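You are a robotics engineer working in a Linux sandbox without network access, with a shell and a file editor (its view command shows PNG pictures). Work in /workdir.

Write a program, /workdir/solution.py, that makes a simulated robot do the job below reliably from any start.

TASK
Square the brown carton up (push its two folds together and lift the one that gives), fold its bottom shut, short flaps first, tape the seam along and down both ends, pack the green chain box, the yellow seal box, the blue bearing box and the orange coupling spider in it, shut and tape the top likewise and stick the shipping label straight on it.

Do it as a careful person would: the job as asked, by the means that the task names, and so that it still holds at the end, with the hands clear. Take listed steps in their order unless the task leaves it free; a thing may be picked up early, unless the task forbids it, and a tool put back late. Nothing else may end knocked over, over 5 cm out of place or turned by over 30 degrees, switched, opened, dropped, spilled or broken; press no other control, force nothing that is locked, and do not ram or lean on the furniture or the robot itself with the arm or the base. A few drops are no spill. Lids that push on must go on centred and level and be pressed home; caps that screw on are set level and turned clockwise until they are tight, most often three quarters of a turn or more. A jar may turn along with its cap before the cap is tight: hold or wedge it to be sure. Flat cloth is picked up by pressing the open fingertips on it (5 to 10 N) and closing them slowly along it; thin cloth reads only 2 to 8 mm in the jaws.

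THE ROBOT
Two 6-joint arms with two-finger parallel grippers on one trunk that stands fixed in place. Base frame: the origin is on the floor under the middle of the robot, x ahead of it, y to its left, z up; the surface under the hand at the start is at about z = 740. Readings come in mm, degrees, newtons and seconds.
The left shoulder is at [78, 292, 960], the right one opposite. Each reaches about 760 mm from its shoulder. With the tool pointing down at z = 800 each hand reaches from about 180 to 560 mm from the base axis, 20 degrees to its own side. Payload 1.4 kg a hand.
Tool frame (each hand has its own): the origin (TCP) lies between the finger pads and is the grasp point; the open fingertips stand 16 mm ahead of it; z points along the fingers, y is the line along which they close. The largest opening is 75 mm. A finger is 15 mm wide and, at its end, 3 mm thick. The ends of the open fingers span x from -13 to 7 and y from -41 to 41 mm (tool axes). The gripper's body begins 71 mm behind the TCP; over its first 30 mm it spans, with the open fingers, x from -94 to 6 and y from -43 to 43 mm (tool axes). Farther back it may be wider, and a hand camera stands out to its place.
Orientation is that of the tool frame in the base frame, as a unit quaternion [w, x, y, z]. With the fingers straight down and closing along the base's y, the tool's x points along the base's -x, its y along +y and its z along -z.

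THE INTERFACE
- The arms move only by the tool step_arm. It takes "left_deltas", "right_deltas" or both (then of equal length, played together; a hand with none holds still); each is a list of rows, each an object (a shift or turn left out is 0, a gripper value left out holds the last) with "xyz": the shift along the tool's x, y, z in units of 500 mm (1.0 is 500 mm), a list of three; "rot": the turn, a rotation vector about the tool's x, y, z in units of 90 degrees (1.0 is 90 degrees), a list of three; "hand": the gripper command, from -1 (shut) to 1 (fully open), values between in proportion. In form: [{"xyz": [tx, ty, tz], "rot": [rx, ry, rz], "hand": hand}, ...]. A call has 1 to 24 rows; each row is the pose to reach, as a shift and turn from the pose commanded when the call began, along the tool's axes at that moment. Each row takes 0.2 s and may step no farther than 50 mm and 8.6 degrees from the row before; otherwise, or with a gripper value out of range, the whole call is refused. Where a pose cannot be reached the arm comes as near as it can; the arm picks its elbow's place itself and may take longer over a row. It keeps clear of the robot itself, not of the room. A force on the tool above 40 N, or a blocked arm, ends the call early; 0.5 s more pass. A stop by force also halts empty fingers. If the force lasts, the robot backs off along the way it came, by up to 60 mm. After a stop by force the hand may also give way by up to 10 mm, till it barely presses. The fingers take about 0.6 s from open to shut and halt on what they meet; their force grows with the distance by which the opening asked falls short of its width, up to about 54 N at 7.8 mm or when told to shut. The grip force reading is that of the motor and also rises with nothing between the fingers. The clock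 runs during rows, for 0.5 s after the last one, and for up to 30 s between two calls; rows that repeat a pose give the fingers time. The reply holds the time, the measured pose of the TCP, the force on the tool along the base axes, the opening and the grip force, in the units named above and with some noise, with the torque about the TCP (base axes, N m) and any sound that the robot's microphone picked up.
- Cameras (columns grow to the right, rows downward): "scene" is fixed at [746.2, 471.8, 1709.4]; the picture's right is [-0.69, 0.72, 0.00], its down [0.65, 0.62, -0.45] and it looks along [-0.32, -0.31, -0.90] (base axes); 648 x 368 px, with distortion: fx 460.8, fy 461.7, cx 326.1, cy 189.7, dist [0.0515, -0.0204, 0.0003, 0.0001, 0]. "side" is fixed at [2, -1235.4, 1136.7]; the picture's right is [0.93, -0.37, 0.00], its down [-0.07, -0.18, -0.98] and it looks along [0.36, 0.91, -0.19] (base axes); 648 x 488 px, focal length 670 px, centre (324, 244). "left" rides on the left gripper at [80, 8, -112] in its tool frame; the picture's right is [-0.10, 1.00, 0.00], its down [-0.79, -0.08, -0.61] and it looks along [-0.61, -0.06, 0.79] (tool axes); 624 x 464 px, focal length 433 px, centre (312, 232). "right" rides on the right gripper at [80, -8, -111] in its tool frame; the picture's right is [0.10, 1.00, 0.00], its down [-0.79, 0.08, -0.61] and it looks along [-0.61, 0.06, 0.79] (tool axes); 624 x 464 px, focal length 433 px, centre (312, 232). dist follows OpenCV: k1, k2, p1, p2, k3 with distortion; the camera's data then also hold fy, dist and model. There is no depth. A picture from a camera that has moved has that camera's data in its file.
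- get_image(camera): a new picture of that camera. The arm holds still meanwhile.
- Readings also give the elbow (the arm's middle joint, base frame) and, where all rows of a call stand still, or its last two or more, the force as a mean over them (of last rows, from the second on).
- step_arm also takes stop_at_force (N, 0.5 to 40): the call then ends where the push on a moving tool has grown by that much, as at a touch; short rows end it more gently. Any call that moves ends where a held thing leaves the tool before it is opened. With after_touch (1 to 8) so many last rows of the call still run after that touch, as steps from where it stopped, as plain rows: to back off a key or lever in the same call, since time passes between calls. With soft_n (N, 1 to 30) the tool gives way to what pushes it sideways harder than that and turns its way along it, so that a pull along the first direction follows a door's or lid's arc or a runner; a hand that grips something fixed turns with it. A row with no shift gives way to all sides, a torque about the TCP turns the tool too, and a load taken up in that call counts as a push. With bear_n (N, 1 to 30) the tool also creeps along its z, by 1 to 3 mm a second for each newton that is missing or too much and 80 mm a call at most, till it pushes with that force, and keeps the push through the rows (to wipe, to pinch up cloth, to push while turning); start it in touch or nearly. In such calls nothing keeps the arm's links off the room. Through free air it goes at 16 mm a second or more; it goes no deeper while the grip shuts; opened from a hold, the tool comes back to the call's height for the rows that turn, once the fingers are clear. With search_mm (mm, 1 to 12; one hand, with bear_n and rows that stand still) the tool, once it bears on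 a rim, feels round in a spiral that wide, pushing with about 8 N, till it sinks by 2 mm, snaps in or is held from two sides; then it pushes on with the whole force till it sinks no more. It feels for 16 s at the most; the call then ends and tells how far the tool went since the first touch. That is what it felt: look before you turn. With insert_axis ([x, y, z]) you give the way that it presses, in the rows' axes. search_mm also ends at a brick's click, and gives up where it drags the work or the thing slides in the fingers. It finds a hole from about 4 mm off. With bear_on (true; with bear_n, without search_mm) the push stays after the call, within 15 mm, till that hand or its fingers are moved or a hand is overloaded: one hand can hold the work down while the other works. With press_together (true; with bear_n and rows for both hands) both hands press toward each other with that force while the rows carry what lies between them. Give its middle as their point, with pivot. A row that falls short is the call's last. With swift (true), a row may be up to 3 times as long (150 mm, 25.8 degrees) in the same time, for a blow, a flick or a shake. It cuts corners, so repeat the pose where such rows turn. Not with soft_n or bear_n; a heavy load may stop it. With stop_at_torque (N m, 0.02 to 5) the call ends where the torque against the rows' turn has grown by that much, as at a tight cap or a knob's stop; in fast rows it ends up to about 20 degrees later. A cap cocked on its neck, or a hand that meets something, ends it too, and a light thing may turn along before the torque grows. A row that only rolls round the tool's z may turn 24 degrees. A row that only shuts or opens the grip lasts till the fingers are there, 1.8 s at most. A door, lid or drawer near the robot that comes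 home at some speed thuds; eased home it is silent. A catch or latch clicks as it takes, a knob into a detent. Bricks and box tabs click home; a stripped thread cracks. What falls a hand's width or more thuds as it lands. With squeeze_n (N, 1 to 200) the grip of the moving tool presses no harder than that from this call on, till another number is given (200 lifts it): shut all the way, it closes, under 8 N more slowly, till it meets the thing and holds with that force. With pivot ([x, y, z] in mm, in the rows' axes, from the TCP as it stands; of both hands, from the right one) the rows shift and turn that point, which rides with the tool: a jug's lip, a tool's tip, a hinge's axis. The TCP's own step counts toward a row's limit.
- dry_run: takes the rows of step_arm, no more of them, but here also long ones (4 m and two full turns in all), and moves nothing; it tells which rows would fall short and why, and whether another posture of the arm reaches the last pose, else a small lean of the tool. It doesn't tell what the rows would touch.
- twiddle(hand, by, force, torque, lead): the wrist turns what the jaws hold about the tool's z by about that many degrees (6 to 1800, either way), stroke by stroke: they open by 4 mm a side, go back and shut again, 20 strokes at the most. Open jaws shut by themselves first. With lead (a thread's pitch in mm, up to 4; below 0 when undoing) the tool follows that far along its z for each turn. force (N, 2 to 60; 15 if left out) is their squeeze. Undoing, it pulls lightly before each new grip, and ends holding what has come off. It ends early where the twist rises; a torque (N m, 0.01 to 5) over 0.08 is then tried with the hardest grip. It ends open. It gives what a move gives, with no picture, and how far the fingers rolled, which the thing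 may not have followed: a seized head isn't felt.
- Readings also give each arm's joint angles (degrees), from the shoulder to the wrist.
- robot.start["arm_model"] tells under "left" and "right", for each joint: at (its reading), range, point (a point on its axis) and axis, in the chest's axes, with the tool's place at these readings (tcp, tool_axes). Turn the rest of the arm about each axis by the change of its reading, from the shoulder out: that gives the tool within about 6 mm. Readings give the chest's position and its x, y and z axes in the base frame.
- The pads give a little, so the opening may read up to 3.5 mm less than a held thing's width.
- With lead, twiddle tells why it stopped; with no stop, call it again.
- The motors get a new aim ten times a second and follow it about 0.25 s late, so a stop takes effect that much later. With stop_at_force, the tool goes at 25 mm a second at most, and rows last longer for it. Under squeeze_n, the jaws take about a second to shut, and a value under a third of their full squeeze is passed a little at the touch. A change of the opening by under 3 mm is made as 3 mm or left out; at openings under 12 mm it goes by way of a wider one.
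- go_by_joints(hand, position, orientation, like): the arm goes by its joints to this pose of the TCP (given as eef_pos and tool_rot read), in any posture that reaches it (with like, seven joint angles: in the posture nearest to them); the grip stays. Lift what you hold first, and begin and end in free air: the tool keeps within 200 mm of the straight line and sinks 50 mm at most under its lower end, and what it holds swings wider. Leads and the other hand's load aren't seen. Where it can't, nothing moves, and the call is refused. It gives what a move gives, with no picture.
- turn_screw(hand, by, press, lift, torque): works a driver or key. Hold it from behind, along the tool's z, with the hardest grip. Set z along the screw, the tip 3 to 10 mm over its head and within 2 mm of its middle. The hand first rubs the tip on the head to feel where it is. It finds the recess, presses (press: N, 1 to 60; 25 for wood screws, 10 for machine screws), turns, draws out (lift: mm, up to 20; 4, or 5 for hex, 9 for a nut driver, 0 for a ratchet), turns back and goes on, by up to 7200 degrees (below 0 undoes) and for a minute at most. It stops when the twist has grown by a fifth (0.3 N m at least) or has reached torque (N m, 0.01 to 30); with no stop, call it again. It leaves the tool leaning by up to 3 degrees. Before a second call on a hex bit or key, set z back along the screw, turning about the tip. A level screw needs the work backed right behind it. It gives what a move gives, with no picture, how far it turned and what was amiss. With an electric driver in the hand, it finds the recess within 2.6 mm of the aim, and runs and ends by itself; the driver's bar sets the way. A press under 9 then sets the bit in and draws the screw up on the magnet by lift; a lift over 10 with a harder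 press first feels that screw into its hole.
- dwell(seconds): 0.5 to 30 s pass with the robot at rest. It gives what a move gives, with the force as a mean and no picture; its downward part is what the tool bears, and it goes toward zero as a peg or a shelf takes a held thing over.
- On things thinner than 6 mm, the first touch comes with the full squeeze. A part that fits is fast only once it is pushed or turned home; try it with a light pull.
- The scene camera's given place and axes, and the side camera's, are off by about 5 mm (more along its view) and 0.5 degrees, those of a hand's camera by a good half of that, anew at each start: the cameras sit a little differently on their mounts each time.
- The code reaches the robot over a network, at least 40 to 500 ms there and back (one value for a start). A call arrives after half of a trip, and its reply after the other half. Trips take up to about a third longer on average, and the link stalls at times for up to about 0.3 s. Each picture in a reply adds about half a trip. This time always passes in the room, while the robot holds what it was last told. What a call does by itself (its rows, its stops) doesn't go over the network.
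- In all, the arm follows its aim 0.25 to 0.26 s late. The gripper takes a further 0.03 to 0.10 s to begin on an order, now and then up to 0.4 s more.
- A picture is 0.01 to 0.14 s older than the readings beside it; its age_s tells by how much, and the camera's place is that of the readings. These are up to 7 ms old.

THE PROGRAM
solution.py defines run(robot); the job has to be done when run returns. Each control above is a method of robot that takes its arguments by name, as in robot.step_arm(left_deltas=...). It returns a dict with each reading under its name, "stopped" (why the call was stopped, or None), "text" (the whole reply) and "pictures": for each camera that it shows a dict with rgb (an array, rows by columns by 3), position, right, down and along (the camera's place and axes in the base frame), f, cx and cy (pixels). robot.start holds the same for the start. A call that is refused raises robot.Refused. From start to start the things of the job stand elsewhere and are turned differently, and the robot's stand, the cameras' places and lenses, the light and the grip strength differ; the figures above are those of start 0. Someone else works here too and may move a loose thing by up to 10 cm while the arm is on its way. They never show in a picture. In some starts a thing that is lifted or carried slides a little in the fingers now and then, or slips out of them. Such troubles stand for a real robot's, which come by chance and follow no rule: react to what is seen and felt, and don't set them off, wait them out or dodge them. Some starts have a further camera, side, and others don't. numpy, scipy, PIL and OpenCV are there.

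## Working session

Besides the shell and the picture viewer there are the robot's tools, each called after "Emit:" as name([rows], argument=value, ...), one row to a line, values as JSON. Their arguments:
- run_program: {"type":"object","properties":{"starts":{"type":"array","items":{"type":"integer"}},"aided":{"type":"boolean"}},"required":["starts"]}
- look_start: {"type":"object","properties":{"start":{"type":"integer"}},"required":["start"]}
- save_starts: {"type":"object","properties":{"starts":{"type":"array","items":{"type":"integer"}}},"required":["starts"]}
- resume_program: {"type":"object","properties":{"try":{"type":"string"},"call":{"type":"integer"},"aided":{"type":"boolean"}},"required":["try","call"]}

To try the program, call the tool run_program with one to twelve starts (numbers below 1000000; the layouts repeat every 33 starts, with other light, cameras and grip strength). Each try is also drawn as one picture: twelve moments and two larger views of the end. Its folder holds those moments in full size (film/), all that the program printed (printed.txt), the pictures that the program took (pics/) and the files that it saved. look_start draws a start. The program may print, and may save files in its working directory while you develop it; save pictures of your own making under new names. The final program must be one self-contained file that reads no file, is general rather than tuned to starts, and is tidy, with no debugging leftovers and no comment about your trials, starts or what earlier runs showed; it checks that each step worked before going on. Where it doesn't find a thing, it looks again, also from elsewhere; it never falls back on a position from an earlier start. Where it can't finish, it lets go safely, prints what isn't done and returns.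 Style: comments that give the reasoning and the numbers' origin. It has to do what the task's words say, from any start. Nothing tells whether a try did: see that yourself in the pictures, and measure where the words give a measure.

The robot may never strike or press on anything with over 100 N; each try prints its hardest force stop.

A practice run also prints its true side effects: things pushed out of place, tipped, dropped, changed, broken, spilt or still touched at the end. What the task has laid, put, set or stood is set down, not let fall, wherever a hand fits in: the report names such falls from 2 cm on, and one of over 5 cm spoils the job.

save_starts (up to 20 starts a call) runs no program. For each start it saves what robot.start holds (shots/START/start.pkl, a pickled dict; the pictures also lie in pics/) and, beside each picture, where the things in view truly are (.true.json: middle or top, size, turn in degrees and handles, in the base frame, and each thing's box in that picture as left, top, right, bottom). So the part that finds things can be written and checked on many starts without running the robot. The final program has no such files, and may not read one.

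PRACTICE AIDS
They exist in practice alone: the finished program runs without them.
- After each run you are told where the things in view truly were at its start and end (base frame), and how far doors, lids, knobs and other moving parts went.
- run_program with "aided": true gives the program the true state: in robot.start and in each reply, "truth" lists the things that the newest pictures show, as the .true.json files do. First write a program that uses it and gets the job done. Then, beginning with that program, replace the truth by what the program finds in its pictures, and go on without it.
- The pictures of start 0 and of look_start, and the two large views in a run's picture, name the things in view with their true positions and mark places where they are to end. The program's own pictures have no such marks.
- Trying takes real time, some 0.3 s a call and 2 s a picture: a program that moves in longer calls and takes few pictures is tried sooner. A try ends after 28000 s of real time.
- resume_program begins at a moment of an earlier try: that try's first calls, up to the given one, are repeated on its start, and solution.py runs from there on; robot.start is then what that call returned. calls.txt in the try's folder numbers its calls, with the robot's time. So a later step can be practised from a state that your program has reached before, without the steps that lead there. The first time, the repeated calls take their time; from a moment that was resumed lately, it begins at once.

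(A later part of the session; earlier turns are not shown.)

```bash
cd /workdir && cat src/d_eyes.py src/e_things.py src/f_survey.py src/z_dev.py
```

```text
# ------------------------------------------------------------------ pictures

WIDTH, HEIGHT, FOCAL = 624, 464, 433.0
CENTRE = vec(311.5, 231.5)
# What the left hand's own open fingers and body hide in its picture; the right hand's is the mirror image.
OWN_HAND = [[(195, 183), (208, 200), (206, 440), (0, 464), (10, 380), (150, 235)],
            [(424, 163), (416, 175), (440, 372), (624, 372), (624, 330), (520, 245)],
            [(318, 380), (624, 365), (624, 464), (206, 464), (206, 440), (318, 432)]]


def open_view(arm):
    hidden = np.zeros((HEIGHT, WIDTH), np.uint8)
    for corners in OWN_HAND:
        cv2.fillPoly(hidden, [np.int32(corners)], 1)
    return cv2.dilate(hidden, np.ones((25, 25), np.uint8))[:, ::arm.side] == 0


def project(camera, points):
    """Pixels and depths of points for one camera or a stack of cameras."""
    place, axes = camera
    v = (points - place[..., None, :]) @ axes
    return CENTRE + FOCAL * v[..., :2] / np.maximum(v[..., 2:], 1), v[..., 2]


def lookup(mask, pixels):
    """A mask's values at pixels; False outside the picture."""
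    u, v = np.round(np.moveaxis(pixels, -1, 0)).astype(int)
    inside = (u >= 0) & (u < WIDTH) & (v >= 0) & (v < HEIGHT)
    return inside & mask[np.clip(v, 0, HEIGHT - 1), np.clip(u, 0, WIDTH - 1)]


def behind_balls(eye, points, centres, radii):
    """Which points are hidden from the eye (or eyes) by any of the balls."""
    sight = points - eye[..., None, :]
    to_ball = centres - eye[..., None, :]
    along = unit(sight) @ np.swapaxes(to_ball, -1, -2)
    miss = (to_ball ** 2).sum(-1)[..., None, :] - along ** 2
    return ((miss < radii ** 2) & (along > 0) & (along < norm(sight)[..., None])).any(-1)


class Shot:
    """A hand camera's picture with the joint readings at which it was taken."""

    def __init__(self, arm, reading, rgb, hiding):
        self.arm, self.reading, self.rgb, self.hiding = arm, reading, rgb, hiding
        self.clear = open_view(arm)
        self.wobble = np.zeros(6)
        # Logarithms make edges equally strong in light and shade; differences of them give the hue.
        r, g, b = np.moveaxis(np.log(cv2.GaussianBlur(np.float32(rgb), (0, 0), 0.8) + 10), -1, 0)
        self.tones = np.dstack([(r + 2 * g + b) / 4, 2.5 * (r - g), 2 * (g - b)])

    @property
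    def camera(self):
        return self.arm.camera(self.reading + self.arm.offset, self.arm.mount + self.wobble)

    @property
    def hues(self):
        """Tones against the bench top's, which takes the camera's colour cast out."""
        return self.tones - self.arm.bench_tone

    def shows(self, points, camera):
        return lookup(self.clear, project(camera, points)[0]) & ~behind_balls(camera[0], points, *self.hiding)

    def sample(self, image, pixels):
        flat = np.float32(pixels).reshape(len(pixels), -1, 2)
        values = cv2.remap(image, flat, None, cv2.INTER_LINEAR, borderMode=cv2.BORDER_REPLICATE)
        return values.reshape(*pixels.shape[:-1], -1)


def rays(camera, pixels):
    return unit(np.concatenate([(pixels - CENTRE) / FOCAL, np.ones((*pixels.shape[:-1], 1))], -1)) @ camera[1].T


class Blocks:
    """A thing's shape as blocks, each given as (middle, axes, half sizes)."""

    def __init__(self, blocks):
        self.middle, self.axes, self.half = (np.array(part, float) for part in zip(*blocks))

    def place(self, index, local):
        return self.middle[index] + np.einsum('nij,nj->ni', self.axes[index], local * self.half[index])

    def cast(self, eye, directions):
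        """For each ray the block that it meets first (-1: none), the distance and the face's normal."""
        origin = np.einsum('bij,bi->bj', self.axes, eye - self.middle)
        way = np.einsum('bij,ni->nbj', self.axes, directions) + 1e-9
        near = (-np.sign(way) * self.half - origin) / way
        far = (np.sign(way) * self.half - origin) / way
        depth = np.where((near.max(-1) < far.min(-1)) & (near.max(-1) > 0), near.max(-1), np.inf)
        first, n = depth.argmin(1), np.arange(len(directions))
        face = near[n, first].argmax(-1)
        normal = -self.axes[first, :, face] * np.sign(way[n, first, face])[:, None]
        return np.where(np.isfinite(depth[n, first]), first, -1), depth[n, first], normal

    def edges(self, shot, camera, spacing):
        """Points on the edges that the shot should show: block, place in it, and the outward normal in the picture."""
        index, local, along = [], [], []
        for b, half in enumerate(self.half):
            eye = (camera[0] - self.middle[b]) @ self.axes[b]
            for k, i, j in ((0, 1, 2), (1, 2, 0), (2, 0, 1)):
                count = int(2 * half[k] / spacing)
                for si, sj in ((1, 1), (1, -1), (-1, 1), (-1, -1)):
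                    faces = int(si * eye[i] > half[i]) + int(sj * eye[j] > half[j])
                    # A board's narrow side hardly differs from its face, so only its outline counts.
                    if count and (faces == 1 or faces == 2 and half.min() > 5):
                        points = np.zeros((count, 3))
                        points[:, k], points[:, i], points[:, j] = (np.arange(count) * 2 + 1) / count - 1, si, sj
                        index += [b] * count
                        local += list(points)
                        along += [self.axes[b, :, k]] * count
        index, local = np.array(index), np.array(local)
        points = self.place(index, local)
        pixels = project(camera, points)[0]
        normal = unit(project(camera, points + along)[0] - pixels + 1e-9) @ vec([0, 1], [-1, 0])
        normal *= np.sign(((pixels - project(camera, self.middle[index])[0]) * normal).sum(1) + 1e-9)[:, None]
        inner, outer = (self.cast(camera[0], rays(camera, pixels + s * normal)) for s in (-0.7, 2.5))
        distinct = (outer[0] < 0) | (outer[1] > norm(points - camera[0]) + 12) | ((inner[2] * outer[2]).sum(1) < 0.7)
        unhidden = (inner[1] > norm(points - camera[0]) - 8) & (outer[1] > norm(points - camera[0]) - 8)
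        keep = distinct & unhidden & shot.shows(points, camera)
        return index[keep], local[keep], normal[keep]


def find_edges(shot, pixels, normals, reach):
    """The strongest edge within `reach` pixels along each normal: its offset and its strength."""
    steps = np.arange(-reach - 1, reach + 2)
    sideways = normals @ vec([0, 1], [-1, 0])
    grid = (pixels[:, None, None] + steps[:, None, None] * normals[:, None, None]
            + vec(-2, 0, 2)[:, None] * sideways[:, None, None])
    profile = shot.sample(shot.tones, grid).mean(2)
    slope = norm(profile[:, 2:] - profile[:, :-2]) * lookup(shot.clear, grid[:, 1:-1, 1])
    peak = np.zeros_like(slope)
    peak[:, 1:-1] = slope[:, 1:-1] * (slope[:, 1:-1] >= np.maximum(slope[:, 2:], slope[:, :-2]))
    best = (np.sqrt(np.minimum(peak, 0.5)) * np.exp(-0.5 * (steps[1:-1] / reach) ** 2)).argmax(1).clip(1, 2 * reach - 1)
    before, at, after = (slope[np.arange(len(best)), best + k] for k in (-1, 0, 1))
    fraction = np.clip((after - before) / (2 * np.maximum(2 * at - before - after, 1e-6)), -0.5, 0.5)
    return best - reach + fraction, peak[np.arange(len(best)), best]


def fit(shots, shape, unknowns, reaches=(12, 8, 5, 3, 3), spacing=7.0, keep=True):
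    """Adjust the unknowns till the edges of shape() lie on those in the shots.

    Each unknown is (array, spread): the array is changed in place, and held to its first value with that
    spread. Returns the share of the expected edge points that were found within 1.5 pixels."""
    slots = [(array, k) for array, spread in unknowns for k in np.flatnonzero(np.broadcast_to(spread, array.shape))]
    spreads = np.concatenate([np.broadcast_to(spread, array.shape).ravel() for array, spread in unknowns])
    spreads = spreads[spreads > 0]
    prior = vec(*(array[k] for array, k in slots))

    def misses(values):
        for (array, k), value in zip(slots, values):
            array[k] = value
        blocks = shape()
        return np.concatenate([(project(shot.camera, blocks.place(index, local))[0] * normal).sum(1) - target
                               for shot, index, local, normal, target in matches])

    values = prior.copy()
    for reach in reaches:
        blocks, matches, strength = shape(), [], []
        for shot in shots:
            camera = shot.camera
            index, local, normal = blocks.edges(shot, camera, spacing)
            if len(index):
                pixels = project(camera, blocks.place(index, local))[0]
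                offset, found = find_edges(shot, pixels, normal, reach)
                matches.append((shot, index, local, normal, (pixels * normal).sum(1) + offset))
                strength.append(found)
        if not matches:
            return 0.0
        # Grain alone gives slopes of about 0.03. Points along one edge err together, so each counts a quarter.
        trust = 0.25 * np.clip((np.concatenate(strength) - 0.03) / 0.1, 0, 1)
        miss = misses(values)
        slopes = np.column_stack([misses(values + step) - miss for step in np.eye(len(values)) * 0.01]) / 0.01
        change = np.zeros(len(values))
        for scale in np.geomspace(reach, max(1, reach / 4), 8):
            weight = trust / (1 + ((miss + slopes @ change) / scale) ** 2) ** 2
            change = -np.linalg.solve(slopes.T @ (slopes * weight[:, None]) + np.diag(spreads ** -2.0),
                                      slopes.T @ (weight * miss) + (values - prior) / spreads ** 2)
        values = values + change
        miss = misses(values)
    if not keep:
        misses(prior)
    return np.mean((np.abs(miss) < 1.5) & (trust > 0.05))


def search(shots, shape, pose, span, yaws, step=3.0, spacing=9.0):
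    """Try shifts of up to `span` mm and these turns on pose (x, y, yaw, ...), and leave it where the edges of
    shape() meet the most contrast."""
    steps = np.arange(-span, span + 1, step)
    shifts = np.stack(np.meshgrid(steps, steps, [0]), -1).reshape(-1, 3)
    blurred = [cv2.GaussianBlur(shot.tones, (0, 0), 1.5) for shot in shots]
    first, best = pose.copy(), (-1, pose.copy())
    for yaw in yaws:
        pose[2] = first[2] + yaw
        blocks, total, count = shape(), np.zeros(len(shifts)), 10
        for shot, tones in zip(shots, blurred):
            index, local, normal = blocks.edges(shot, shot.camera, spacing)
            if len(index):
                pixels = project(shot.camera, (blocks.place(index, local) + shifts[:, None]).reshape(-1, 3))[0]
                pixels = pixels.reshape(len(shifts), -1, 2)
                contrast = norm(shot.sample(tones, pixels + 2.5 * normal) - shot.sample(tones, pixels - 2.5 * normal))
                total += (np.sqrt(np.minimum(contrast, 0.8)) * lookup(shot.clear, pixels)).sum(1)
                count += len(index)
        if total.max() / count > best[0]:
            best = total.max() / count, np.r_[first[:2] + shifts[total.argmax(), :2], pose[2:]]
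    pose[:] = best[1]
    return best[0]


def viewpoints(rig, arm, points, distance, lowest=50, side=None, count=30000):
    """Postures from which the hand's camera sees the points, and which of them each one shows."""
    random, middle = rig.random, points.mean(0)
    up = random.uniform(lowest, 90, count)
    round_ = random.uniform(-180, 180, count) if side is None else random.normal(side, 15, count)
    back = np.column_stack([cos(up) * cos(round_), cos(up) * sin(round_), sin(up)])
    right = unit(np.cross(back, random.normal(size=(count, 3))))
    # The free part of the picture is its upper half, so the camera aims 12 degrees under the middle.
    axes = np.stack([right, np.cross(right, back), -back], -1) @ turn(X * -12)
    place, own_axes = arm.camera(arm.q)
    p, R = arm.pose
    tool = axes @ own_axes.T @ R
    eye = middle + back * random.uniform(*distance, (count, 1))
    q, spare = arm.ik(eye - tool @ (R.T @ (place - p)), tool)
    q = q[spare > 8][:500]
    q = q[rig.clearance(arm, q, 75) > 30]
    cameras = arm.camera(q)
    other = rig.other(arm)
    return q, lookup(open_view(arm), project(cameras, points)[0]) & ~behind_balls(cameras[0], points, *other.balls(other.q))


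def snap(rig, arm):
    other = rig.other(arm)
    rgb = rig.robot.get_image(camera=arm.name)['pictures'][arm.name]['rgb']
    return Shot(arm, arm.reading, rgb, other.balls(other.q))


def look(rig, arm, points, distance=(300, 480), lowest=50, side=None):
    """A picture of the points from a posture that shows most of them and is not far away."""
    for widen in (0, 60, 150):
        q, seen = viewpoints(rig, arm, points, (distance[0], distance[1] + widen), lowest - widen / 6, side)
        for best in np.argsort(np.abs(q - arm.q).max(1) / 600 - seen.mean(1))[:3]:
            if rig.route(arm, q[best], 75) is not None:
                rig.go(arm, q[best], 75)
                return snap(rig, arm)
    raise Trouble(f'the {arm.name} camera finds no view')


def patch(middle, half, yaw=0.0, count=5):
    """A level grid of points."""
    steps = np.linspace(-1, 1, count)
    return vec(*(middle + a * half[0] * heading(yaw) + b * half[1] * heading(yaw + 90) for a in steps for b in steps))


class Plan:
    """A level grid on which pictures are laid together, as if seen from straight above."""

    def __init__(self, low, high, cell):
        self.low, self.cell = vec(*low), cell
        self.xy = np.stack(np.meshgrid(*(np.arange(a, b, cell) for a, b in zip(low, high)), indexing='ij'), -1)

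    def lay(self, shots, z, colour):
        """For each shot and cell: 1 where that colour is seen at height z, 0 where another is, NaN if unseen."""
        points = np.dstack([self.xy, np.full(self.xy.shape[:2], z)])
        layers = []
        for shot in shots:
            camera = shot.camera
            pixels = project(camera, points.reshape(-1, 3))[0].reshape(self.xy.shape)
            seen = lookup(shot.clear, pixels)
            seen[seen] = ~behind_balls(camera[0], points[seen], *shot.hiding)
            layers.append(np.where(seen, colour(*np.moveaxis(shot.sample(shot.hues, pixels), -1, 0)), np.nan))
        return np.array(layers)

    def share(self, shots, z, colour):
        layers = self.lay(shots, z, colour)
        return np.nansum(layers, 0) / np.maximum(np.isfinite(layers).sum(0), 1)

    def match(self, parts, yaws, size):
        """The place and turn at which outlines fit best. Each part is (share map, test of points in the thing's
        axes); the score is the share inside the outline less that in a band round it, at best 1."""
        steps = np.arange(-int(size / self.cell), int(size / self.cell) + 1) * self.cell
        grid = np.stack(np.meshgrid(steps, steps, indexing='ij'), -1)
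        best = (-1, None)
        for yaw in yaws:
            score = 0
            for share, outline in parts:
                inside = np.uint8(outline(*np.moveaxis(grid @ turn(Z * yaw)[:2, :2], -1, 0)))
                band = cv2.dilate(inside, np.ones((9, 9), np.uint8)) - inside
                kernel = np.float32(inside / inside.sum() - band / band.sum())
                score = score + cv2.filter2D(np.float32(share), -1, kernel, borderType=cv2.BORDER_CONSTANT) / len(parts)
            if score.max() > best[0]:
                best = (score.max(), np.append(self.xy[np.unravel_index(score.argmax(), score.shape)], yaw))
        return best
# -------------------------------------------------------------------- things

# The carton as measured in pictures: inside sizes, board, hinge heights above its middle, flaps.
LONG, SHORT, BOARD = 210.0, 150.0, 3.4
HINGE = {LONG: 50.5, SHORT: 46.5}
FLAP, SLOT = 74.5, 3.5


def carton_blocks(middle, axes, opened, flaps):
    """Walls and flaps of a carton. Its x runs along the long walls and its z through the tube; `opened` is the
    angle between its walls, and `flaps` holds the angles of the four flaps at +z, then of those at -z."""
    corners = [s * LONG / 2 * X + t * SHORT / 2 * heading(opened) for s, t in ((-1, -1), (1, -1), (1, 1), (-1, 1))]
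    walls, leaves = [], [[], []]
    for k, length in enumerate((LONG, SHORT, LONG, SHORT)):
        a, b = corners[k], corners[(k + 1) % 4]
        along = (b - a) / length
        out = vec(along[1], -along[0], 0)
        centre = (a + b) / 2 + out * BOARD / 2
        walls.append((centre, vec(along, out, Z).T, (length / 2, BOARD / 2, HINGE[length])))
        for end, up in enumerate((Z, -Z)):
            angle = flaps[4 * end + k]
            way, face = cos(angle) * up - sin(angle) * out, cos(angle) * out + sin(angle) * up
            leaves[end].append((centre + up * HINGE[length] + way * FLAP / 2, vec(along, face, way).T,
                                (length / 2 - SLOT, BOARD / 2, FLAP / 2)))
    return [(middle + axes @ c, axes @ R, half) for c, R, half in walls + leaves[0] + leaves[1]]


def flat_carton(x, y, yaw):
    """The carton lying flat. Its walls stand 2 degrees apart, as the folds do not shut quite."""
    axes = vec(heading(yaw), Z, -heading(yaw + 90)).T
    return Blocks(carton_blocks(vec(x, y, TABLE + BOARD + SHORT / 2 * sin(2)), axes, 2, [0] * 8))


def rectangle(length, width, x=0.0, y=0.0):
    return lambda u, v: (np.abs(u - x) < length / 2) & (np.abs(v - y) < width / 2)


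# Colours as tests on (lightness, redness, yellowness) against the bench top; limits from pictures in many lights.
COLOURS = {
    'brown': lambda light, red, yellow: (np.abs(red) < 0.3) & (yellow > -0.3) & (yellow < 0.45),
    'card': lambda light, red, yellow: (np.abs(red + 0.05) < 0.25) & (yellow > 0.09) & (yellow < 0.45),
    'green': lambda light, red, yellow: (red < -0.9) & (yellow > -0.4),
    'yellow': lambda light, red, yellow: (yellow > 0.5) & (red < 0.1),
    'blue': lambda light, red, yellow: (red < -0.8) & (yellow < -0.75),
    'orange': lambda light, red, yellow: (red > 0.35) & (yellow > 0.2),
    'red': lambda light, red, yellow: (red > 0.6) & (yellow < 0.15),
    'white': lambda light, red, yellow: (light > 0.1) & (red < -0.25) & (red > -0.9) & (yellow < -0.1),
}

# The goods: colour, length, width, height.
GOODS = {'green chain box': ('green', 100, 50, 24), 'yellow seal box': ('yellow', 88, 48, 30),
         'blue bearing box': ('blue', 55, 55, 20), 'orange coupling spider': ('orange', 54, 52, 18)}


def lying(pose, parts):
    """Blocks of a thing on the bench at (x, y, yaw). Each part is (x, y, turn, length, width, foot, top)."""
    R = turn(Z * pose[2])
    return Blocks([(vec(pose[0], pose[1], TABLE) + R @ vec(x, y, (foot + top) / 2), turn(Z * (pose[2] + angle)),
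                    (length / 2, width / 2, (top - foot) / 2)) for x, y, angle, length, width, foot, top in parts])


def good_parts(name):
    colour, length, width, height = GOODS[name]
    if colour == 'orange':
        return [(0, 0, angle, length, 10.2, 0, height) for angle in (0, 60, 120)]
    return [(0, 0, 0, length, width, 0, height)]


# The label's x runs from its free end to its stuck one; the feeder, its peel bar and the label.
LABEL_LENGTH, LABEL_WIDTH, LABEL_HEIGHT = 114.0, 76.0, 75.0
FEEDER_PARTS = [(27, 0, 0, 108, 116, 0, 74), (-31, 0, 0, 8, 98, 71, 74),
                (0, 0, 0, LABEL_LENGTH, LABEL_WIDTH, 74.8, 75.2)]

# The tape gun lies on its steel plate; its x runs along the handle toward the roller, from the roll's middle.
HANDLE_Y, HANDLE_HEIGHT = -24.0, 29.0
ROLLER = vec(108, -60, 0)
GUN_PARTS = ([(-122, HANDLE_Y, 0, 124, 20, 14, 44)] + [(0, 0, angle, 110, 19.4, 4, 54) for angle in range(0, 180, 20)])
# -------------------------------------------------------------------- survey

REST = vec(-10, -30, 75, 80, 90, 0)     # a posture high up and out of the other arm's way
BENCH = Plan((130, -720), (900, 720), 5.0)
WOBBLE = vec(1, 1, 1, 0.2, 0.2, 0.2)    # what a calibrated camera still errs from picture to picture
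# The two fingertips' outlines in the left hand's picture, in pixels from the middle of each tip.
TIP_OUTLINES = vec([(-42.7, 53), (-4.5, 0.2), (4.7, 1), (12.5, 26), (13.3, 69)],
                   [(-1.5, 70), (-6.3, 27.8), (-4.2, 1.3), (4.5, -0.2), (46, 47.8)])


def overview(rig, arm):
    """Four pictures that cover an arm's half of the bench."""
    rig.go(rig.other(arm), REST, 75)
    shots = [look(rig, arm, patch(vec(x, y * arm.side, TABLE), (160, 190)), (400, 520), 45)
             for x, y in ((330, 450), (620, 450), (620, 120), (330, 120))]
    # The bench top is the commonest brown; the carton is yellower, hence a lower percentile there.
    tones = np.concatenate([shot.tones[shot.clear] for shot in shots])
    brown = tones[(np.abs(tones[:, 1:] - 0.62) < 0.32).all(1)]
    arm.bench_tone = vec(*(np.percentile(brown[:, k], share) for k, share in enumerate((50, 50, 40))))
    return shots


def measure_mount(arm, shots):
    """Where the camera sits on its hand, from where the open fingertips appear."""
    p, R = arm.pose
    tips = p + vec((6, -39 * arm.side, 16), (6, 39 * arm.side, 16)) @ R.T

    def pixels(shift):
        return project(arm.camera(arm.q, np.r_[shift, 0, 0, 0]), tips)[0]

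    found = []
    for expected, corners in zip(pixels([0, 0, 0]), TIP_OUTLINES * (arm.side, 1)):
        points = np.concatenate([np.linspace(a, b, 8)[1:-1] for a, b in zip(corners, corners[1:])])
        normals = np.repeat(unit(np.diff(corners, axis=0)) @ vec([0, 1], [-1, 0]), 6, 0)
        places = expected + np.stack(np.meshgrid(*[np.arange(-28, 28.1, 0.5)] * 2), -1).reshape(-1, 1, 2)
        contrast = sum(np.minimum(norm(shot.sample(shot.tones, places + points + normals)
                                       - shot.sample(shot.tones, places + points - normals)), 1).mean(1)
                       for shot in shots)
        found.append(places[contrast.argmax(), 0])
    arm.mount[:3] = least_squares(lambda shift: (pixels(shift) - found).ravel(), np.zeros(3)).x


def spot_flat_carton(shots):
    """Rough place and turn of the flat carton, up to a half turn."""
    card = BENCH.share(shots, TABLE + 8, COLOURS['card'])
    return BENCH.match([(card, rectangle(LONG + SHORT, 250))], range(-135, 45, 3), 260)[1]


def calibrate(rig, carton):
    """Find both arms' errors from pictures of the flat carton, taken in postures as unlike as can be.
    Moves `carton` (x, y, yaw) to its place and returns the pictures; None if they do not agree."""
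    shots = []
    for arm in rig.arms[::-1]:
        rig.go(rig.other(arm), REST, 75)
        q, seen = viewpoints(rig, arm, patch(np.append(carton[:2], TABLE), (180, 125), carton[2]), (280, 460), 35,
                             count=80000)
        q = q[seen.mean(1) >= min(0.6, np.percentile(seen.mean(1), 70))]
        chosen = [q[0]]
        while len(chosen) < 8:
            chosen.append(q[norm((q[:, None] - chosen) * (1, 1, 1, 1, 1, 0.6)).min(1).argmax()])
        for posture in sorted(chosen, key=lambda posture: posture[5]):
            if rig.route(arm, posture, 75) is not None:
                rig.go(arm, posture, 75)
                shots.append(snap(rig, arm))
        measure_mount(arm, [shot for shot in shots if shot.arm is arm])
    return shots if solve_errors(rig, shots, carton) else None


def solve_errors(rig, shots, carton):
    # Spreads: the joints, the mount and the base err about this much from start to start.
    errors = [unknown for arm in rig.arms for unknown in
              ((arm.offset, vec(0.7, 0.7, 0.7, 2.5, 2.5, 2.5)), (arm.mount, vec(0.5, 0.5, 0.5, 0.3, 0.3, 0.3)),
               (arm.seat, vec(6, 4, 4, 0.4, 0.7, 0)))]
    fit(shots, lambda: flat_carton(*carton), errors + [(carton, vec(15, 15, 3))], (45, 35, 25, 16, 10, 6, 4))
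    # The slots between the flaps lie off the middle and tell the carton from its half-turned twin.
    shares = [[fit([shot], lambda: flat_carton(*carton + (0, 0, half)), [(shot.wobble, WOBBLE)], (4, 3), keep=False)
               for shot in shots] for half in (0, 180)]
    carton[2] += 180 * np.mean(shares, 1).argmax()
    return np.percentile(np.max(shares, 0), 15) > 0.55

import pickle,os
np.set_printoptions(precision=1,suppress=True,linewidth=200)
LOG=open('log.txt','w')
def P(*a): print(*a,file=LOG,flush=True)
class Counted:
    def __init__(s,r,n=0): s._r=r; s.n=n; s.start=r.start; s.Refused=r.Refused; s.truth={t['name']:t for t in r.start.get('truth',[])}; s.fresh=dict(s.truth); s.shots=[]
    def __getattr__(s,k):
        f=getattr(s._r,k)
        def g(**a):
            s.n+=1; r=f(**a); T={t['name']:t for t in r.get('truth',[])}
            if k!='get_image' and 'left_eef_pos' in r:
                ex={k_[:40]:v for k_,v in r.items() if not k_.startswith(('left_','right_','chest','left joints','right joints','hardest','stops so')) and k_ not in('arm_model','time_s','text','pictures','truth','stopped')}
                with open('trace.txt','a') as f_: print(s.n,round(r['time_s']),k[:4],*[f"{h[0].upper()}{np.round(r[h+'_eef_pos']).astype(int)} F{np.round(r[h+'_force']).astype(int)} g{r[h+'_grip_width']:.0f}" for h in('left','right')],r.get('stopped') or '',ex or '',file=f_)
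                if r.get('stopped') or ex: P(' !',s.n,(r.get('stopped') or '')[:90],str(ex or '')[:160])
            if k=='get_image':
                with open('shots.pkl','ab') as f_: pickle.dump((s.n,a['camera'],{k_:v for k_,v in r.items() if k_!='text'}),f_)
            s.truth.update(T); s.fresh=dict(s.fresh,**T) if k=='get_image' else T
            return r
        return g
def guarded(f):
    def run(robot):
        import traceback
        try: f(robot)
        except Exception: P(traceback.format_exc()[-1500:])
    return run
```

```bash
cd /workdir && cat dev/v.py dev/fake.py dev/s2.py dev/build.sh dev/lg.sh dev/mont.py; ls runs | tail -20; nproc; free -g
```

```text
import sys,os,pickle,glob,types,numpy as np,cv2
src=''.join(open(f).read() for f in sorted(glob.glob('/workdir/src/[a-y]_*.py')))
S=types.ModuleType('S'); exec(compile(src,'src','exec'),S.__dict__)
open('/tmp/src.py','w').write(src)
np.set_printoptions(precision=1,suppress=True,linewidth=200)
def pk(f):
    f=open(f,'rb'); L=[]
    while True:
        try: L.append(pickle.load(f))
        except EOFError: return L
def q_of(arm,pc):
    # joint readings from the picture's own camera data
    place=np.array(pc['position']); A=np.array([pc['right'],pc['down'],pc['along']]).T
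    q0=np.array([0,0,100,70,90,0.]); c,a=arm.camera(q0,np.zeros(6)); p,R=arm.fk(q0)
    tool=A@a.T@R
    return arm.ik(place-tool@(R.T@(c-p)),tool)[0]
def draw(shot,blocks,col=(0,255,255),im=None,sp=4):
    im=shot.rgb.copy() if im is None else im
    cam=shot.camera; i,l,n=blocks.edges(shot,cam,sp)
    if len(i):
        for u,v in S.project(cam,blocks.place(i,l))[0]: im[int(round(v)),int(round(u))]=col
    return im
def mont(ims,cols,sc=1,f='/tmp/m.png'):
    ims=[cv2.resize(i,None,fx=sc,fy=sc,interpolation=cv2.INTER_AREA if sc<1 else cv2.INTER_CUBIC) for i in ims]
    h=max(i.shape[0] for i in ims); w=max(i.shape[1] for i in ims)
    M=np.zeros((h*((len(ims)+cols-1)//cols),w*cols,3),np.uint8)
    for j,i in enumerate(ims): M[h*(j//cols):h*(j//cols)+i.shape[0],w*(j%cols):w*(j%cols)+i.shape[1]]=i
    cv2.imwrite(f,M[...,::-1])
NOB=(np.zeros((1,3)),np.zeros(1))
def over(d):
    sh,cal,c0,c,T=pickle.load(open(f'/workdir/runs/{d}/over.pkl','rb')); arms={h:S.Arm(h) for h in('left','right')}
    for a,k in zip(arms.values(),cal): a.offset,a.seat,a.mount,a.bench_tone=k
    return arms,[S.Shot(arms[h],q,rgb,hid) for h,q,rgb,hid in sh],c,T
def ortho(shots,low,high,cell,z,yaw=0,org=(0,0),mode='median'):
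    pl=S.Plan(low,high,cell); P=np.dstack([pl.xy@S.turn(S.Z*yaw)[:2,:2].T+org,np.full(pl.xy.shape[:2],z)]); L=[]
    for s in shots:
        uv=S.project(s.camera,P.reshape(-1,3))[0].reshape(pl.xy.shape); im=np.float32(s.sample(s.rgb,uv)); im[~S.lookup(s.clear,uv)]=np.nan; L.append(im)
    import warnings; warnings.simplefilter('ignore')
    return np.ascontiguousarray(np.uint8(np.nan_to_num(np.nanmedian(L,0)))[::-1,::-1])
# kinematic stand-in for the robot: rows are followed exactly; pictures are blank
from v import *
class Fake:
    class Refused(Exception): pass
    def __init__(s,st):
        s.start=pickle.load(open(f'/workdir/shots/{st}/start.pkl','rb')); s.r={k:v for k,v in s.start.items() if k.startswith(('left_','right_'))}; s.r['stopped']=None; s.A={h:S.Arm(h) for h in('left','right')}; s.r['time_s']=0
    def step_arm(s,**a):
        for h in s.A:
            if h+'_deltas' in a:
                w,x,y,z=s.r[h+'_tool_rot']; R=S.Rotation.from_quat([x,y,z,w]).as_matrix(); p=np.array(s.r[h+'_eef_pos']); lp,lR=p,R
                for row in a[h+'_deltas']:
                    p2=p+R@np.array(row['xyz'])*500; R2=R@S.turn(np.array(row['rot'])*90)
                    assert S.norm(p2-lp)<50 and S.norm(S.rotvec(lR.T@R2))<8.6; lp,lR=p2,R2
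                    q,m=s.A[h].ik(p2,R2)
                    if m<0: print('out of reach',h,p2,q)
                    if 'hand' in row: s.r[h+'_grip_width']=(row['hand']+1)*37.5
                x,y,z,w=S.Rotation.from_matrix(R2).as_quat(); s.r[h+'_tool_rot']=[w,x,y,z]; s.r[h+'_eef_pos']=p2; s.r[h+'_joint angles']=np.insert(q,2,0); n=len(a[h+'_deltas'])
        s.r['time_s']+=n*.2+.5
        return dict(s.r)
    def dwell(s,seconds): return dict(s.r)
    def get_image(s,camera): return {'pictures':{camera:s.start['pictures'][camera]}}
if __name__=='__main__':
    os.chdir('/tmp'); sys.path.insert(0,'/workdir'); import solution
    for st in map(int,sys.argv[1:]): f=Fake(st); solution.run(f); print(st,f.r['time_s'])
    print(open('/tmp/log.txt').read()[-1500:])
@guarded
def run(robot):
    r=Counted(robot); rig=Rig(r)
    rig.things['low']=Box((500,0,770),(400,700,60)); rig.things['card']=Box((850,50,900),(240,320,170))
    over=overview(rig,rig.left)+overview(rig,rig.right)
    c=spot_flat_carton(over); P(c); c0=c.copy()
    global solve_errors
    keep=[]; se=solve_errors
    def solve_errors(rig,shots,c): keep.extend(shots); return se(rig,shots,c)
    ok=calibrate(rig,c)
    P(ok is not None,c,r.truth.get('brown carton'),rig.reply['time_s'])
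    for a in rig.arms: P(a.offset,a.seat,a.mount,a.bench_tone)
    pickle.dump(([(s.arm.name,s.reading,s.rgb,s.hiding) for s in over+keep],[(a.offset,a.seat,a.mount,a.bench_tone) for a in rig.arms],c0,c,r.truth),open('over.pkl','wb'))
    os.remove('shots.pkl')
#!/bin/bash
# dev/build.sh [dev file]  -> solution.py ; without argument builds the final program
cd /workdir
if [ -n "$1" ]; then cat src/[a-y]_*.py src/z_dev.py "$@" > solution.py; else cat src/[a-y]_*.py > solution.py; fi
python3 -m py_compile solution.py
#!/bin/bash
d=$(ls -d /workdir/runs/* | tail -1); echo $d; cat $d/log.txt | sed 's/ey\[[^]]*\] exz[^ ]* //' ; tail -5 $d/printed.txt 2>/dev/null
import sys,glob
from PIL import Image,ImageDraw
# usage: mont.py cols scale files...
cols=int(sys.argv[1]); sc=float(sys.argv[2]); fs=sys.argv[3:]
ims=[]
for f in fs:
    crop=None
    if '@' in f: f,c=f.split('@'); crop=[int(x) for x in c.split(',')]
    for g in sorted(glob.glob(f)):
        im=Image.open(g).convert('RGB')
        if crop: im=im.crop(crop)
        im=im.resize((int(im.width*sc),int(im.height*sc)),Image.LANCZOS)
        ImageDraw.Draw(im).text((3,3),g.split('/')[-1][:-4],fill=(255,255,0)); ims.append(im)
w=max(i.width for i in ims);h=max(i.height for i in ims)
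M=Image.new('RGB',(w*min(cols,len(ims)),h*((len(ims)+cols-1)//cols)))
for j,i in enumerate(ims): M.paste(i,(w*(j%cols),h*(j//cols)))
M.save('/tmp/m.png'); print(M.size)
024_start1
025_start1
026_start1
027_start1
028_start1
029_start1
030_start1
031_start1
032_start1
033_start1
033_start14
033_start6
034_start1
034_start14
034_start6
035_start0
035_start16
035_start17
035_start23
035_start24
2
               total        used        free      shared  buff/cache   available
Mem:               3           0           3           0           0           3
Swap:              0           0           0
```

```bash
cd /workdir && cat dev/lib2.py dev/e1.py dev/e4.py dev/e5.py | cut -c1-220
```

```text
import pickle
from scipy.optimize import least_squares
class Counted:
    def __init__(s,r,n=0): s._r=r; s.n=n; s.start=r.start; s.Refused=r.Refused; s.truth={t['name']:t for t in r.start.get('truth',[])}; s.fresh=dict(s.truth)
    def __getattr__(s,k):
        f=getattr(s._r,k)
        def g(**a):
            s.n+=1; r=f(**a); T={t['name']:t for t in r.get('truth',[])}
            if k!='get_image' and 'left_eef_pos' in r:
                with open('trace.txt','a') as f_: print(s.n,round(r['time_s']),k[:4],*[f"{h[0].upper()}{np.round(r[h+'_eef_pos']).astype(int)} F{np.round(r[h+'_force']).astype(int)} g{r[h+'_grip_width']:.0f}" for h in('l
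            s.truth.update(T); s.fresh=dict(s.fresh,**T) if k=='get_image' else T
            return r
        return g
FROM=None
def mark(b,name):
    b.last=b.r.dwell(seconds=0.5); pickle.dump((b.r.n,b.cmd,b.st,b.r.truth),open(name+'.pkl','wb')); b.P('MARK',name,b.r.n)
def run(robot):
    r=Counted(robot); b=Bot2(r); b.st={}
    if FROM:
        r.n,b.cmd,b.st,T=pickle.load(open('/workdir/runs/'+FROM+'.pkl','rb')); r.truth=dict(T,**r.truth)
    main(r,b)
def cmodel(th,A):
    """part centres in the carton frame (origin: tube centre; x along the front wall, y bottom->top, z front->back)"""
    u=V(Co(th),0,S(th)); n=V(-S(th),0,Co(th)); M={}
    W={'front':(-75*u,-Z),'back':(75*u,Z),'left':(V(-105,0,0),n),'right':(V(105,0,0),-n)}
    for k,(c,o) in W.items():
        M['brown carton'+('' if k=='front' else f' {k} wall')]=c+1.7*o
        for e,sg in(('bottom',-1),('top',1)):
            nm=f'brown carton {k} {e} flap'; a=A.get(nm,0); hy=51 if k in('front','back') else 46.7
            M[nm]=c+1.7*o+V(0,sg*hy,0)+38*(V(0,sg*Co(a),0)-o*S(a))
    return M
def cpose(b,cams=('scene','side')):
    for c in cams: b.r.get_image(camera=c)
    T=b.r.fresh; A={k:t['now'] for k,t in b.r.truth.items() if 'now' in t}
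    ths=[t['now'] if 'back' not in k else 180-t['now'] for k,t in T.items() if k.endswith('wall')]
    th=ths[0] if ths else b.st.get('th',90); b.st['th']=th
    M=cmodel(th,A); K=[k for k in M if k in T]
    X=np.array([M[k] for k in K]); Y=np.array([T[k]['centre'] for k in K])
    R=Rot.align_vectors(Y-Y.mean(0),X-X.mean(0))[0].as_matrix(); c=Y.mean(0)-R@X.mean(0)
    b.st['res']=np.abs(X@R.T+c-Y).max()
    return c,R
def rep(b,tag,cams=('scene','side'),hands=('left','right')):
    c,R=cpose(b,cams); T=b.r.fresh
    o=f"[{b.last['time_s']:.0f}s #{b.r.n}] {tag}: c{c.round().astype(int).tolist()} yaw{math.degrees(math.atan2(R[1,0],R[0,0])):.0f} ey{np.round(R[:,1],2).tolist()} exz{R[2,0]:.2f} th{b.st['th']:.0f} r{b.st['res']:.0f}"
    for n,t in sorted(T.items()):
        if n.endswith('flap') and abs(t['now'])>1.5: o+=' '+''.join(w[0] for w in n.split()[2:4])+f"={t['now']:.0f}"
    for h in hands:
        o+=f" | {h[0].upper()} e{b.err(h)[0].round().astype(int).tolist()} F{np.round(b.last[h+'_force']).astype(int).tolist()} g{b.last[h+'_grip_width']:.0f}"
    b.P(o.replace(', ',',')); return c,R
def tip(p,R,off=0): return p-R@V(1,off,16)
X=V(1,0,0); Y=V(0,1,0)
def ffp(b,h,p,R,F,off=0):
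    t=tip(p,R,off); return b.ff(h,t,R,F,np.cross(p-t,F)/1000)
def offs(b,h,lim=50):
    p,R=b.pose(h); dp=b.cmd[h][0]-p; r=rv(b.cmd[h][1]@R.T); k=min(1,lim/max(1e-6,np.linalg.norm(dp)))
    return dp*k,Rot.from_rotvec(np.radians(r*k)).as_matrix()
def servo(b,lim=50,step=8,**W):
    kw={k:W.pop(k) for k in list(W) if k not in('left','right')}; A={}
    for h,w in W.items():
        dp,dR=offs(b,h,lim); A[h]=[(x[0]+dp,dR@x[1])+tuple(x[2:]) for x in (w if isinstance(w,list) else [w])]
    return b.move(**A,step=step,**kw)
def graspB(al): return frame([S(al),0,-Co(al)],x=[Co(al),0,S(al)])

ROLLER=V(108,-60,0); COM=V(-5,-5,0)
def gunff(b,roller,G,F=V(0,0,0),W=4.2):
    """command for the right hand: roller centre at `roller`, gun frame G, roller exerting F"""
    gp,gR=b.st['grasp']; o=roller-G@ROLLER; p=o+G@gp; R=G@gR
    M=np.cross(roller-p,F)+np.cross(o+G@COM-p,Z*W)
    return b.ff('right',p,R,F+Z*W,M/1000)
def gunnow(b):
    gp,gR=b.st['grasp']; p,R=b.pose('right'); G=R@gR.T; o=p-G@gp
    return o+G@ROLLER,G,o
def grep(b,tag,cams=('scene','side')):
    r=rep(b,tag,cams); ro,G,o=gunnow(b); g=b.r.fresh.get('red tape gun')
    b.P('    roller',ro.round(),'xg',G[:,0].round(2).tolist(),*( ['dC',(V(*g['centre'])-o-G@V(-30.5,-9.5,0)).round(),'dH',(V(*g['handles'][0])-o-G@V(-122,-24,0)).round()] if g else []),[k for k in b.r.fresh if 'tape' in 
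    return r
def gservo(b,ro,G,F=V(0,0,0),n=2,step=8):
    for k in range(n):
        cor=b.st.get('cor',V(0,0,0))
        b.move(right=gunff(b,ro+cor,G,F,3.6),step=step)
        if b.last['right_grip_width']<10: raise RuntimeError('gun lost')
        e=ro-gunnow(b)[0]
        if F.any(): u=unit(F); e=e-u*(e@u)
        b.st['cor']=cor+np.clip(e*0.5,-6,6)

def lookat(b,h,cam,tg,row=100):
    best=b.lookpose(h,cam,tg,row)
    if best is None: b.P('no look'); return
    goto(b,h,best[1],best[2],75)
def main(robot,b):
    b.truth()
    def tip(p,R,off=0): return p-R@V(0,off,16)
    tl,tr,zl,zr=45,45,2,7
    c=b.T['brown carton']; C=V(*c['centre']); C[2]=740
    ex=rot(Z,c['yaw'])@V(1,0,0); ey=np.cross(Z,ex)
    W=lambda x,y,z:C+ex*x+ey*y+Z*z
    Rl=frame(ex*S(tl)-Z*Co(tl),x=-ey); Rr=frame(-ex*S(tr)-Z*Co(tr),x=-ey); g=0
    def go(xl,xr,zl,zr,F=0,**k):
        u=unit(W(xr,0,zr)-W(xl,0,zl))
        return b.move(left=b.ff('left',tip(W(xl,0,zl),Rl),Rl,F*u)+(g,),right=b.ff('right',tip(W(xr,0,zr),Rr),Rr,-F*u)+(g,),**k)
    lw=lambda:b.truth(())['brown carton left wall']['now']
    go(-122,272,80,80); go(-122,272,12,12); go(-118,268,zl,zr,step=5); go(-107,257,zl,zr,5,step=4); b.rep('touch',())
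    go(-106,256,zl+15,zr+15,7,step=4); b.rep('lifted',('left','right'))
    for F in (10,13,16,19,22,25,27,29,31,33):
        ok=go(-106+F*.2,256-F*.2,zl+15,zr+15,F,hold=2,step=5)
        b.rep(f'F{F}',())
        if not ok or lw()>4: break
    b.truth(('right','left','side'))
    for th,F in ((15,18),(25,12),(40,6),(60,4),(80,3),(90,3),(100,3)):
        Rl=frame(ex*S(tl+th*.15)-Z*Co(tl+th*.15),x=-ey)
        go(-105,105+150*Co(th),zl+3,zr-3+150*S(th),F,step=10,hold=2); b.rep(f'th{th}',('right',))
    b.truth(('scene','left','side'))
    for th in (95,90,85,80,70,60):
        go(-105,105+150*Co(th),zl+3,zr-3+150*S(th),0,step=10,hold=2); b.rep(f'th{th}',())
    b.move(right=(b.cmd['right'][0]+ex*50,None),left=(b.cmd['left'][0]-ex*20,None),step=10,hold=2); b.rep('released',('scene','side'))
    b.last=robot.dwell(seconds=5); b.rep('5s',())
    b.last=robot.dwell(seconds=25); b.rep('30s',())
def resume(robot,run,t):
    import pickle
    am,hist=pickle.load(open(f'/workdir/runs/{run}/hist.pkl','rb'))
    robot.start.setdefault('arm_model',am)
    b=Bot2(robot); b.cmd=dict(min(hist,key=lambda h:abs(h[1]['time_s']-t))[0]); return b
def run(robot):
    import pickle
    b=resume(robot,'010_start1',26.1)
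    try: main(robot,b)
    finally: pickle.dump((robot.start['arm_model'],b.hist),open('hist.pkl','wb'))
def main(robot,b):
    b.P(list(robot.start.keys())); b.rep('resumed')
    def tip(p,R,off=0): return p-R@V(0,off,16)
    C=V(352,144,740); ex=rot(Z,-84)@V(1,0,0); ey=np.cross(Z,ex)
    W=lambda x,y,z:C+ex*x+ey*y+Z*z
    lw=lambda:b.truth(())['brown carton left wall']['now']
    def rgo(th,Fv,Fh=0,up=0,tilt=35,**k):
        R=frame(-ex*S(tilt)-Z*Co(tilt),x=-ey)
        return b.move(right=b.ff('right',tip(W(105+(153+up)*Co(th),0,(153+up)*S(th)),R),R,-Z*Fv-ex*Fh),**k)
    rgo(92,10,2,step=5,hold=2); b.rep('press',('side',))
    b.move(left=(b.cmd['left'][0]-ex*15+Z*5,None),step=8); b.move(left=(b.cmd['left'][0]-ex*70+Z*150+V(50,0,0),None)); b.rep('left off',('side','scene'))
    b.move(right=(b.cmd['right'][0]+ex*50,None),step=8); C+=ex*50; th=90
    for top in (135,150,165):
        while th<top: th=min(top,th+10); rgo(th,9,1,step=8,tilt=30)
        b.rep(f'at{top}',('side','scene'))
        for th in range(top-10,top-100,-5):
            rgo(th,3,0,step=10,tilt=30); b.rep(f'  back{th}',())
            if th<top-50: 
                rgo(th,0,0,up=12,step=10,hold=2,tilt=30); b.rep('   free',())
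                a=lw(); c=b.T['brown carton']; C[:2]=c['centre'][:2]
                if a>th+3: break
                rgo(th,4,0,step=5,tilt=30)
        b.rep('free',('side',))
        th=lw(); rgo(th,0,0,up=10,tilt=30); rgo(th,9,1,step=4,tilt=30)
def turn(b,c,R,phi0,phi1,h0,h1,z1,F=8,xt=400):
    ex=R[:,0] if R[1,0]<0 else -R[:,0]; ex=unit(ex*[1,1,0]); ey=np.cross(Z,ex)   # ex to the right
    def go(c,ex,phi,d,F,**k):
        ey=np.cross(Z,ex); a={}
        for h,sg in(('left',1),('right',-1)):
            Rt=rot(ex,phi)@frame(ex*sg*S(32)-Z*Co(32),x=-ey)
            a[h]=ffp(b,h,c-sg*ex*(108.5+d),Rt,ex*sg*F,0)+(0,)
        return a
    def mv(L,**k): return b.move(**{h:[a[h] for a in L] for h in('left','right')},**k)
    for h in('left','right'): 
        w=go(c+Z*120,ex,phi0*.5,50,0)[h]; goto(b,h,*w)
    mv([go(c,ex,phi0,25,0)]); rep(b,'near')
    mv([go(c,ex,phi0,3,0),go(c,ex,phi0,0,F)],step=5,hold=2); rep(b,'pressed')
    c1=V(xt,30,c[2]); e1=-Y
    mv([go(c+Z*25,ex,phi0,0,F)],step=10); rep(b,'lifted')
    L=[]
    for t in np.linspace(0,1,13):
        a=90*t; z=740+h0*Co(a)+h1*S(a)+20; cc=c+(c1-c)*min(1,2*t); cc[2]=z
        L.append(go(cc,unit(ex+(e1-ex)*min(1,2*t)),phi0+(phi1-phi0)*t,0,F))
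    mv(L[:7]); rep(b,'half'); mv(L[7:],hold=2); rep(b,'turned')
    c1[2]=z1-3; mv([go(c1,e1,phi1,0,F)],step=5,hold=2); rep(b,'down')
    mv([go(c1,e1,phi1,0,0),go(c1,e1,phi1,30,0)],step=6); rep(b,'free')
    mv([go(c1+Z*140,e1,15,60,0)])
def main(robot,b):
    b.move(right=(b.cmd['right'][0]+V(0,-40,40),None))
    c,R=rep(b,'start')
    turn(b,c,R,60,-28,78.5,126,866)
    rep(b,'stood'); mark(b,'stood')
```

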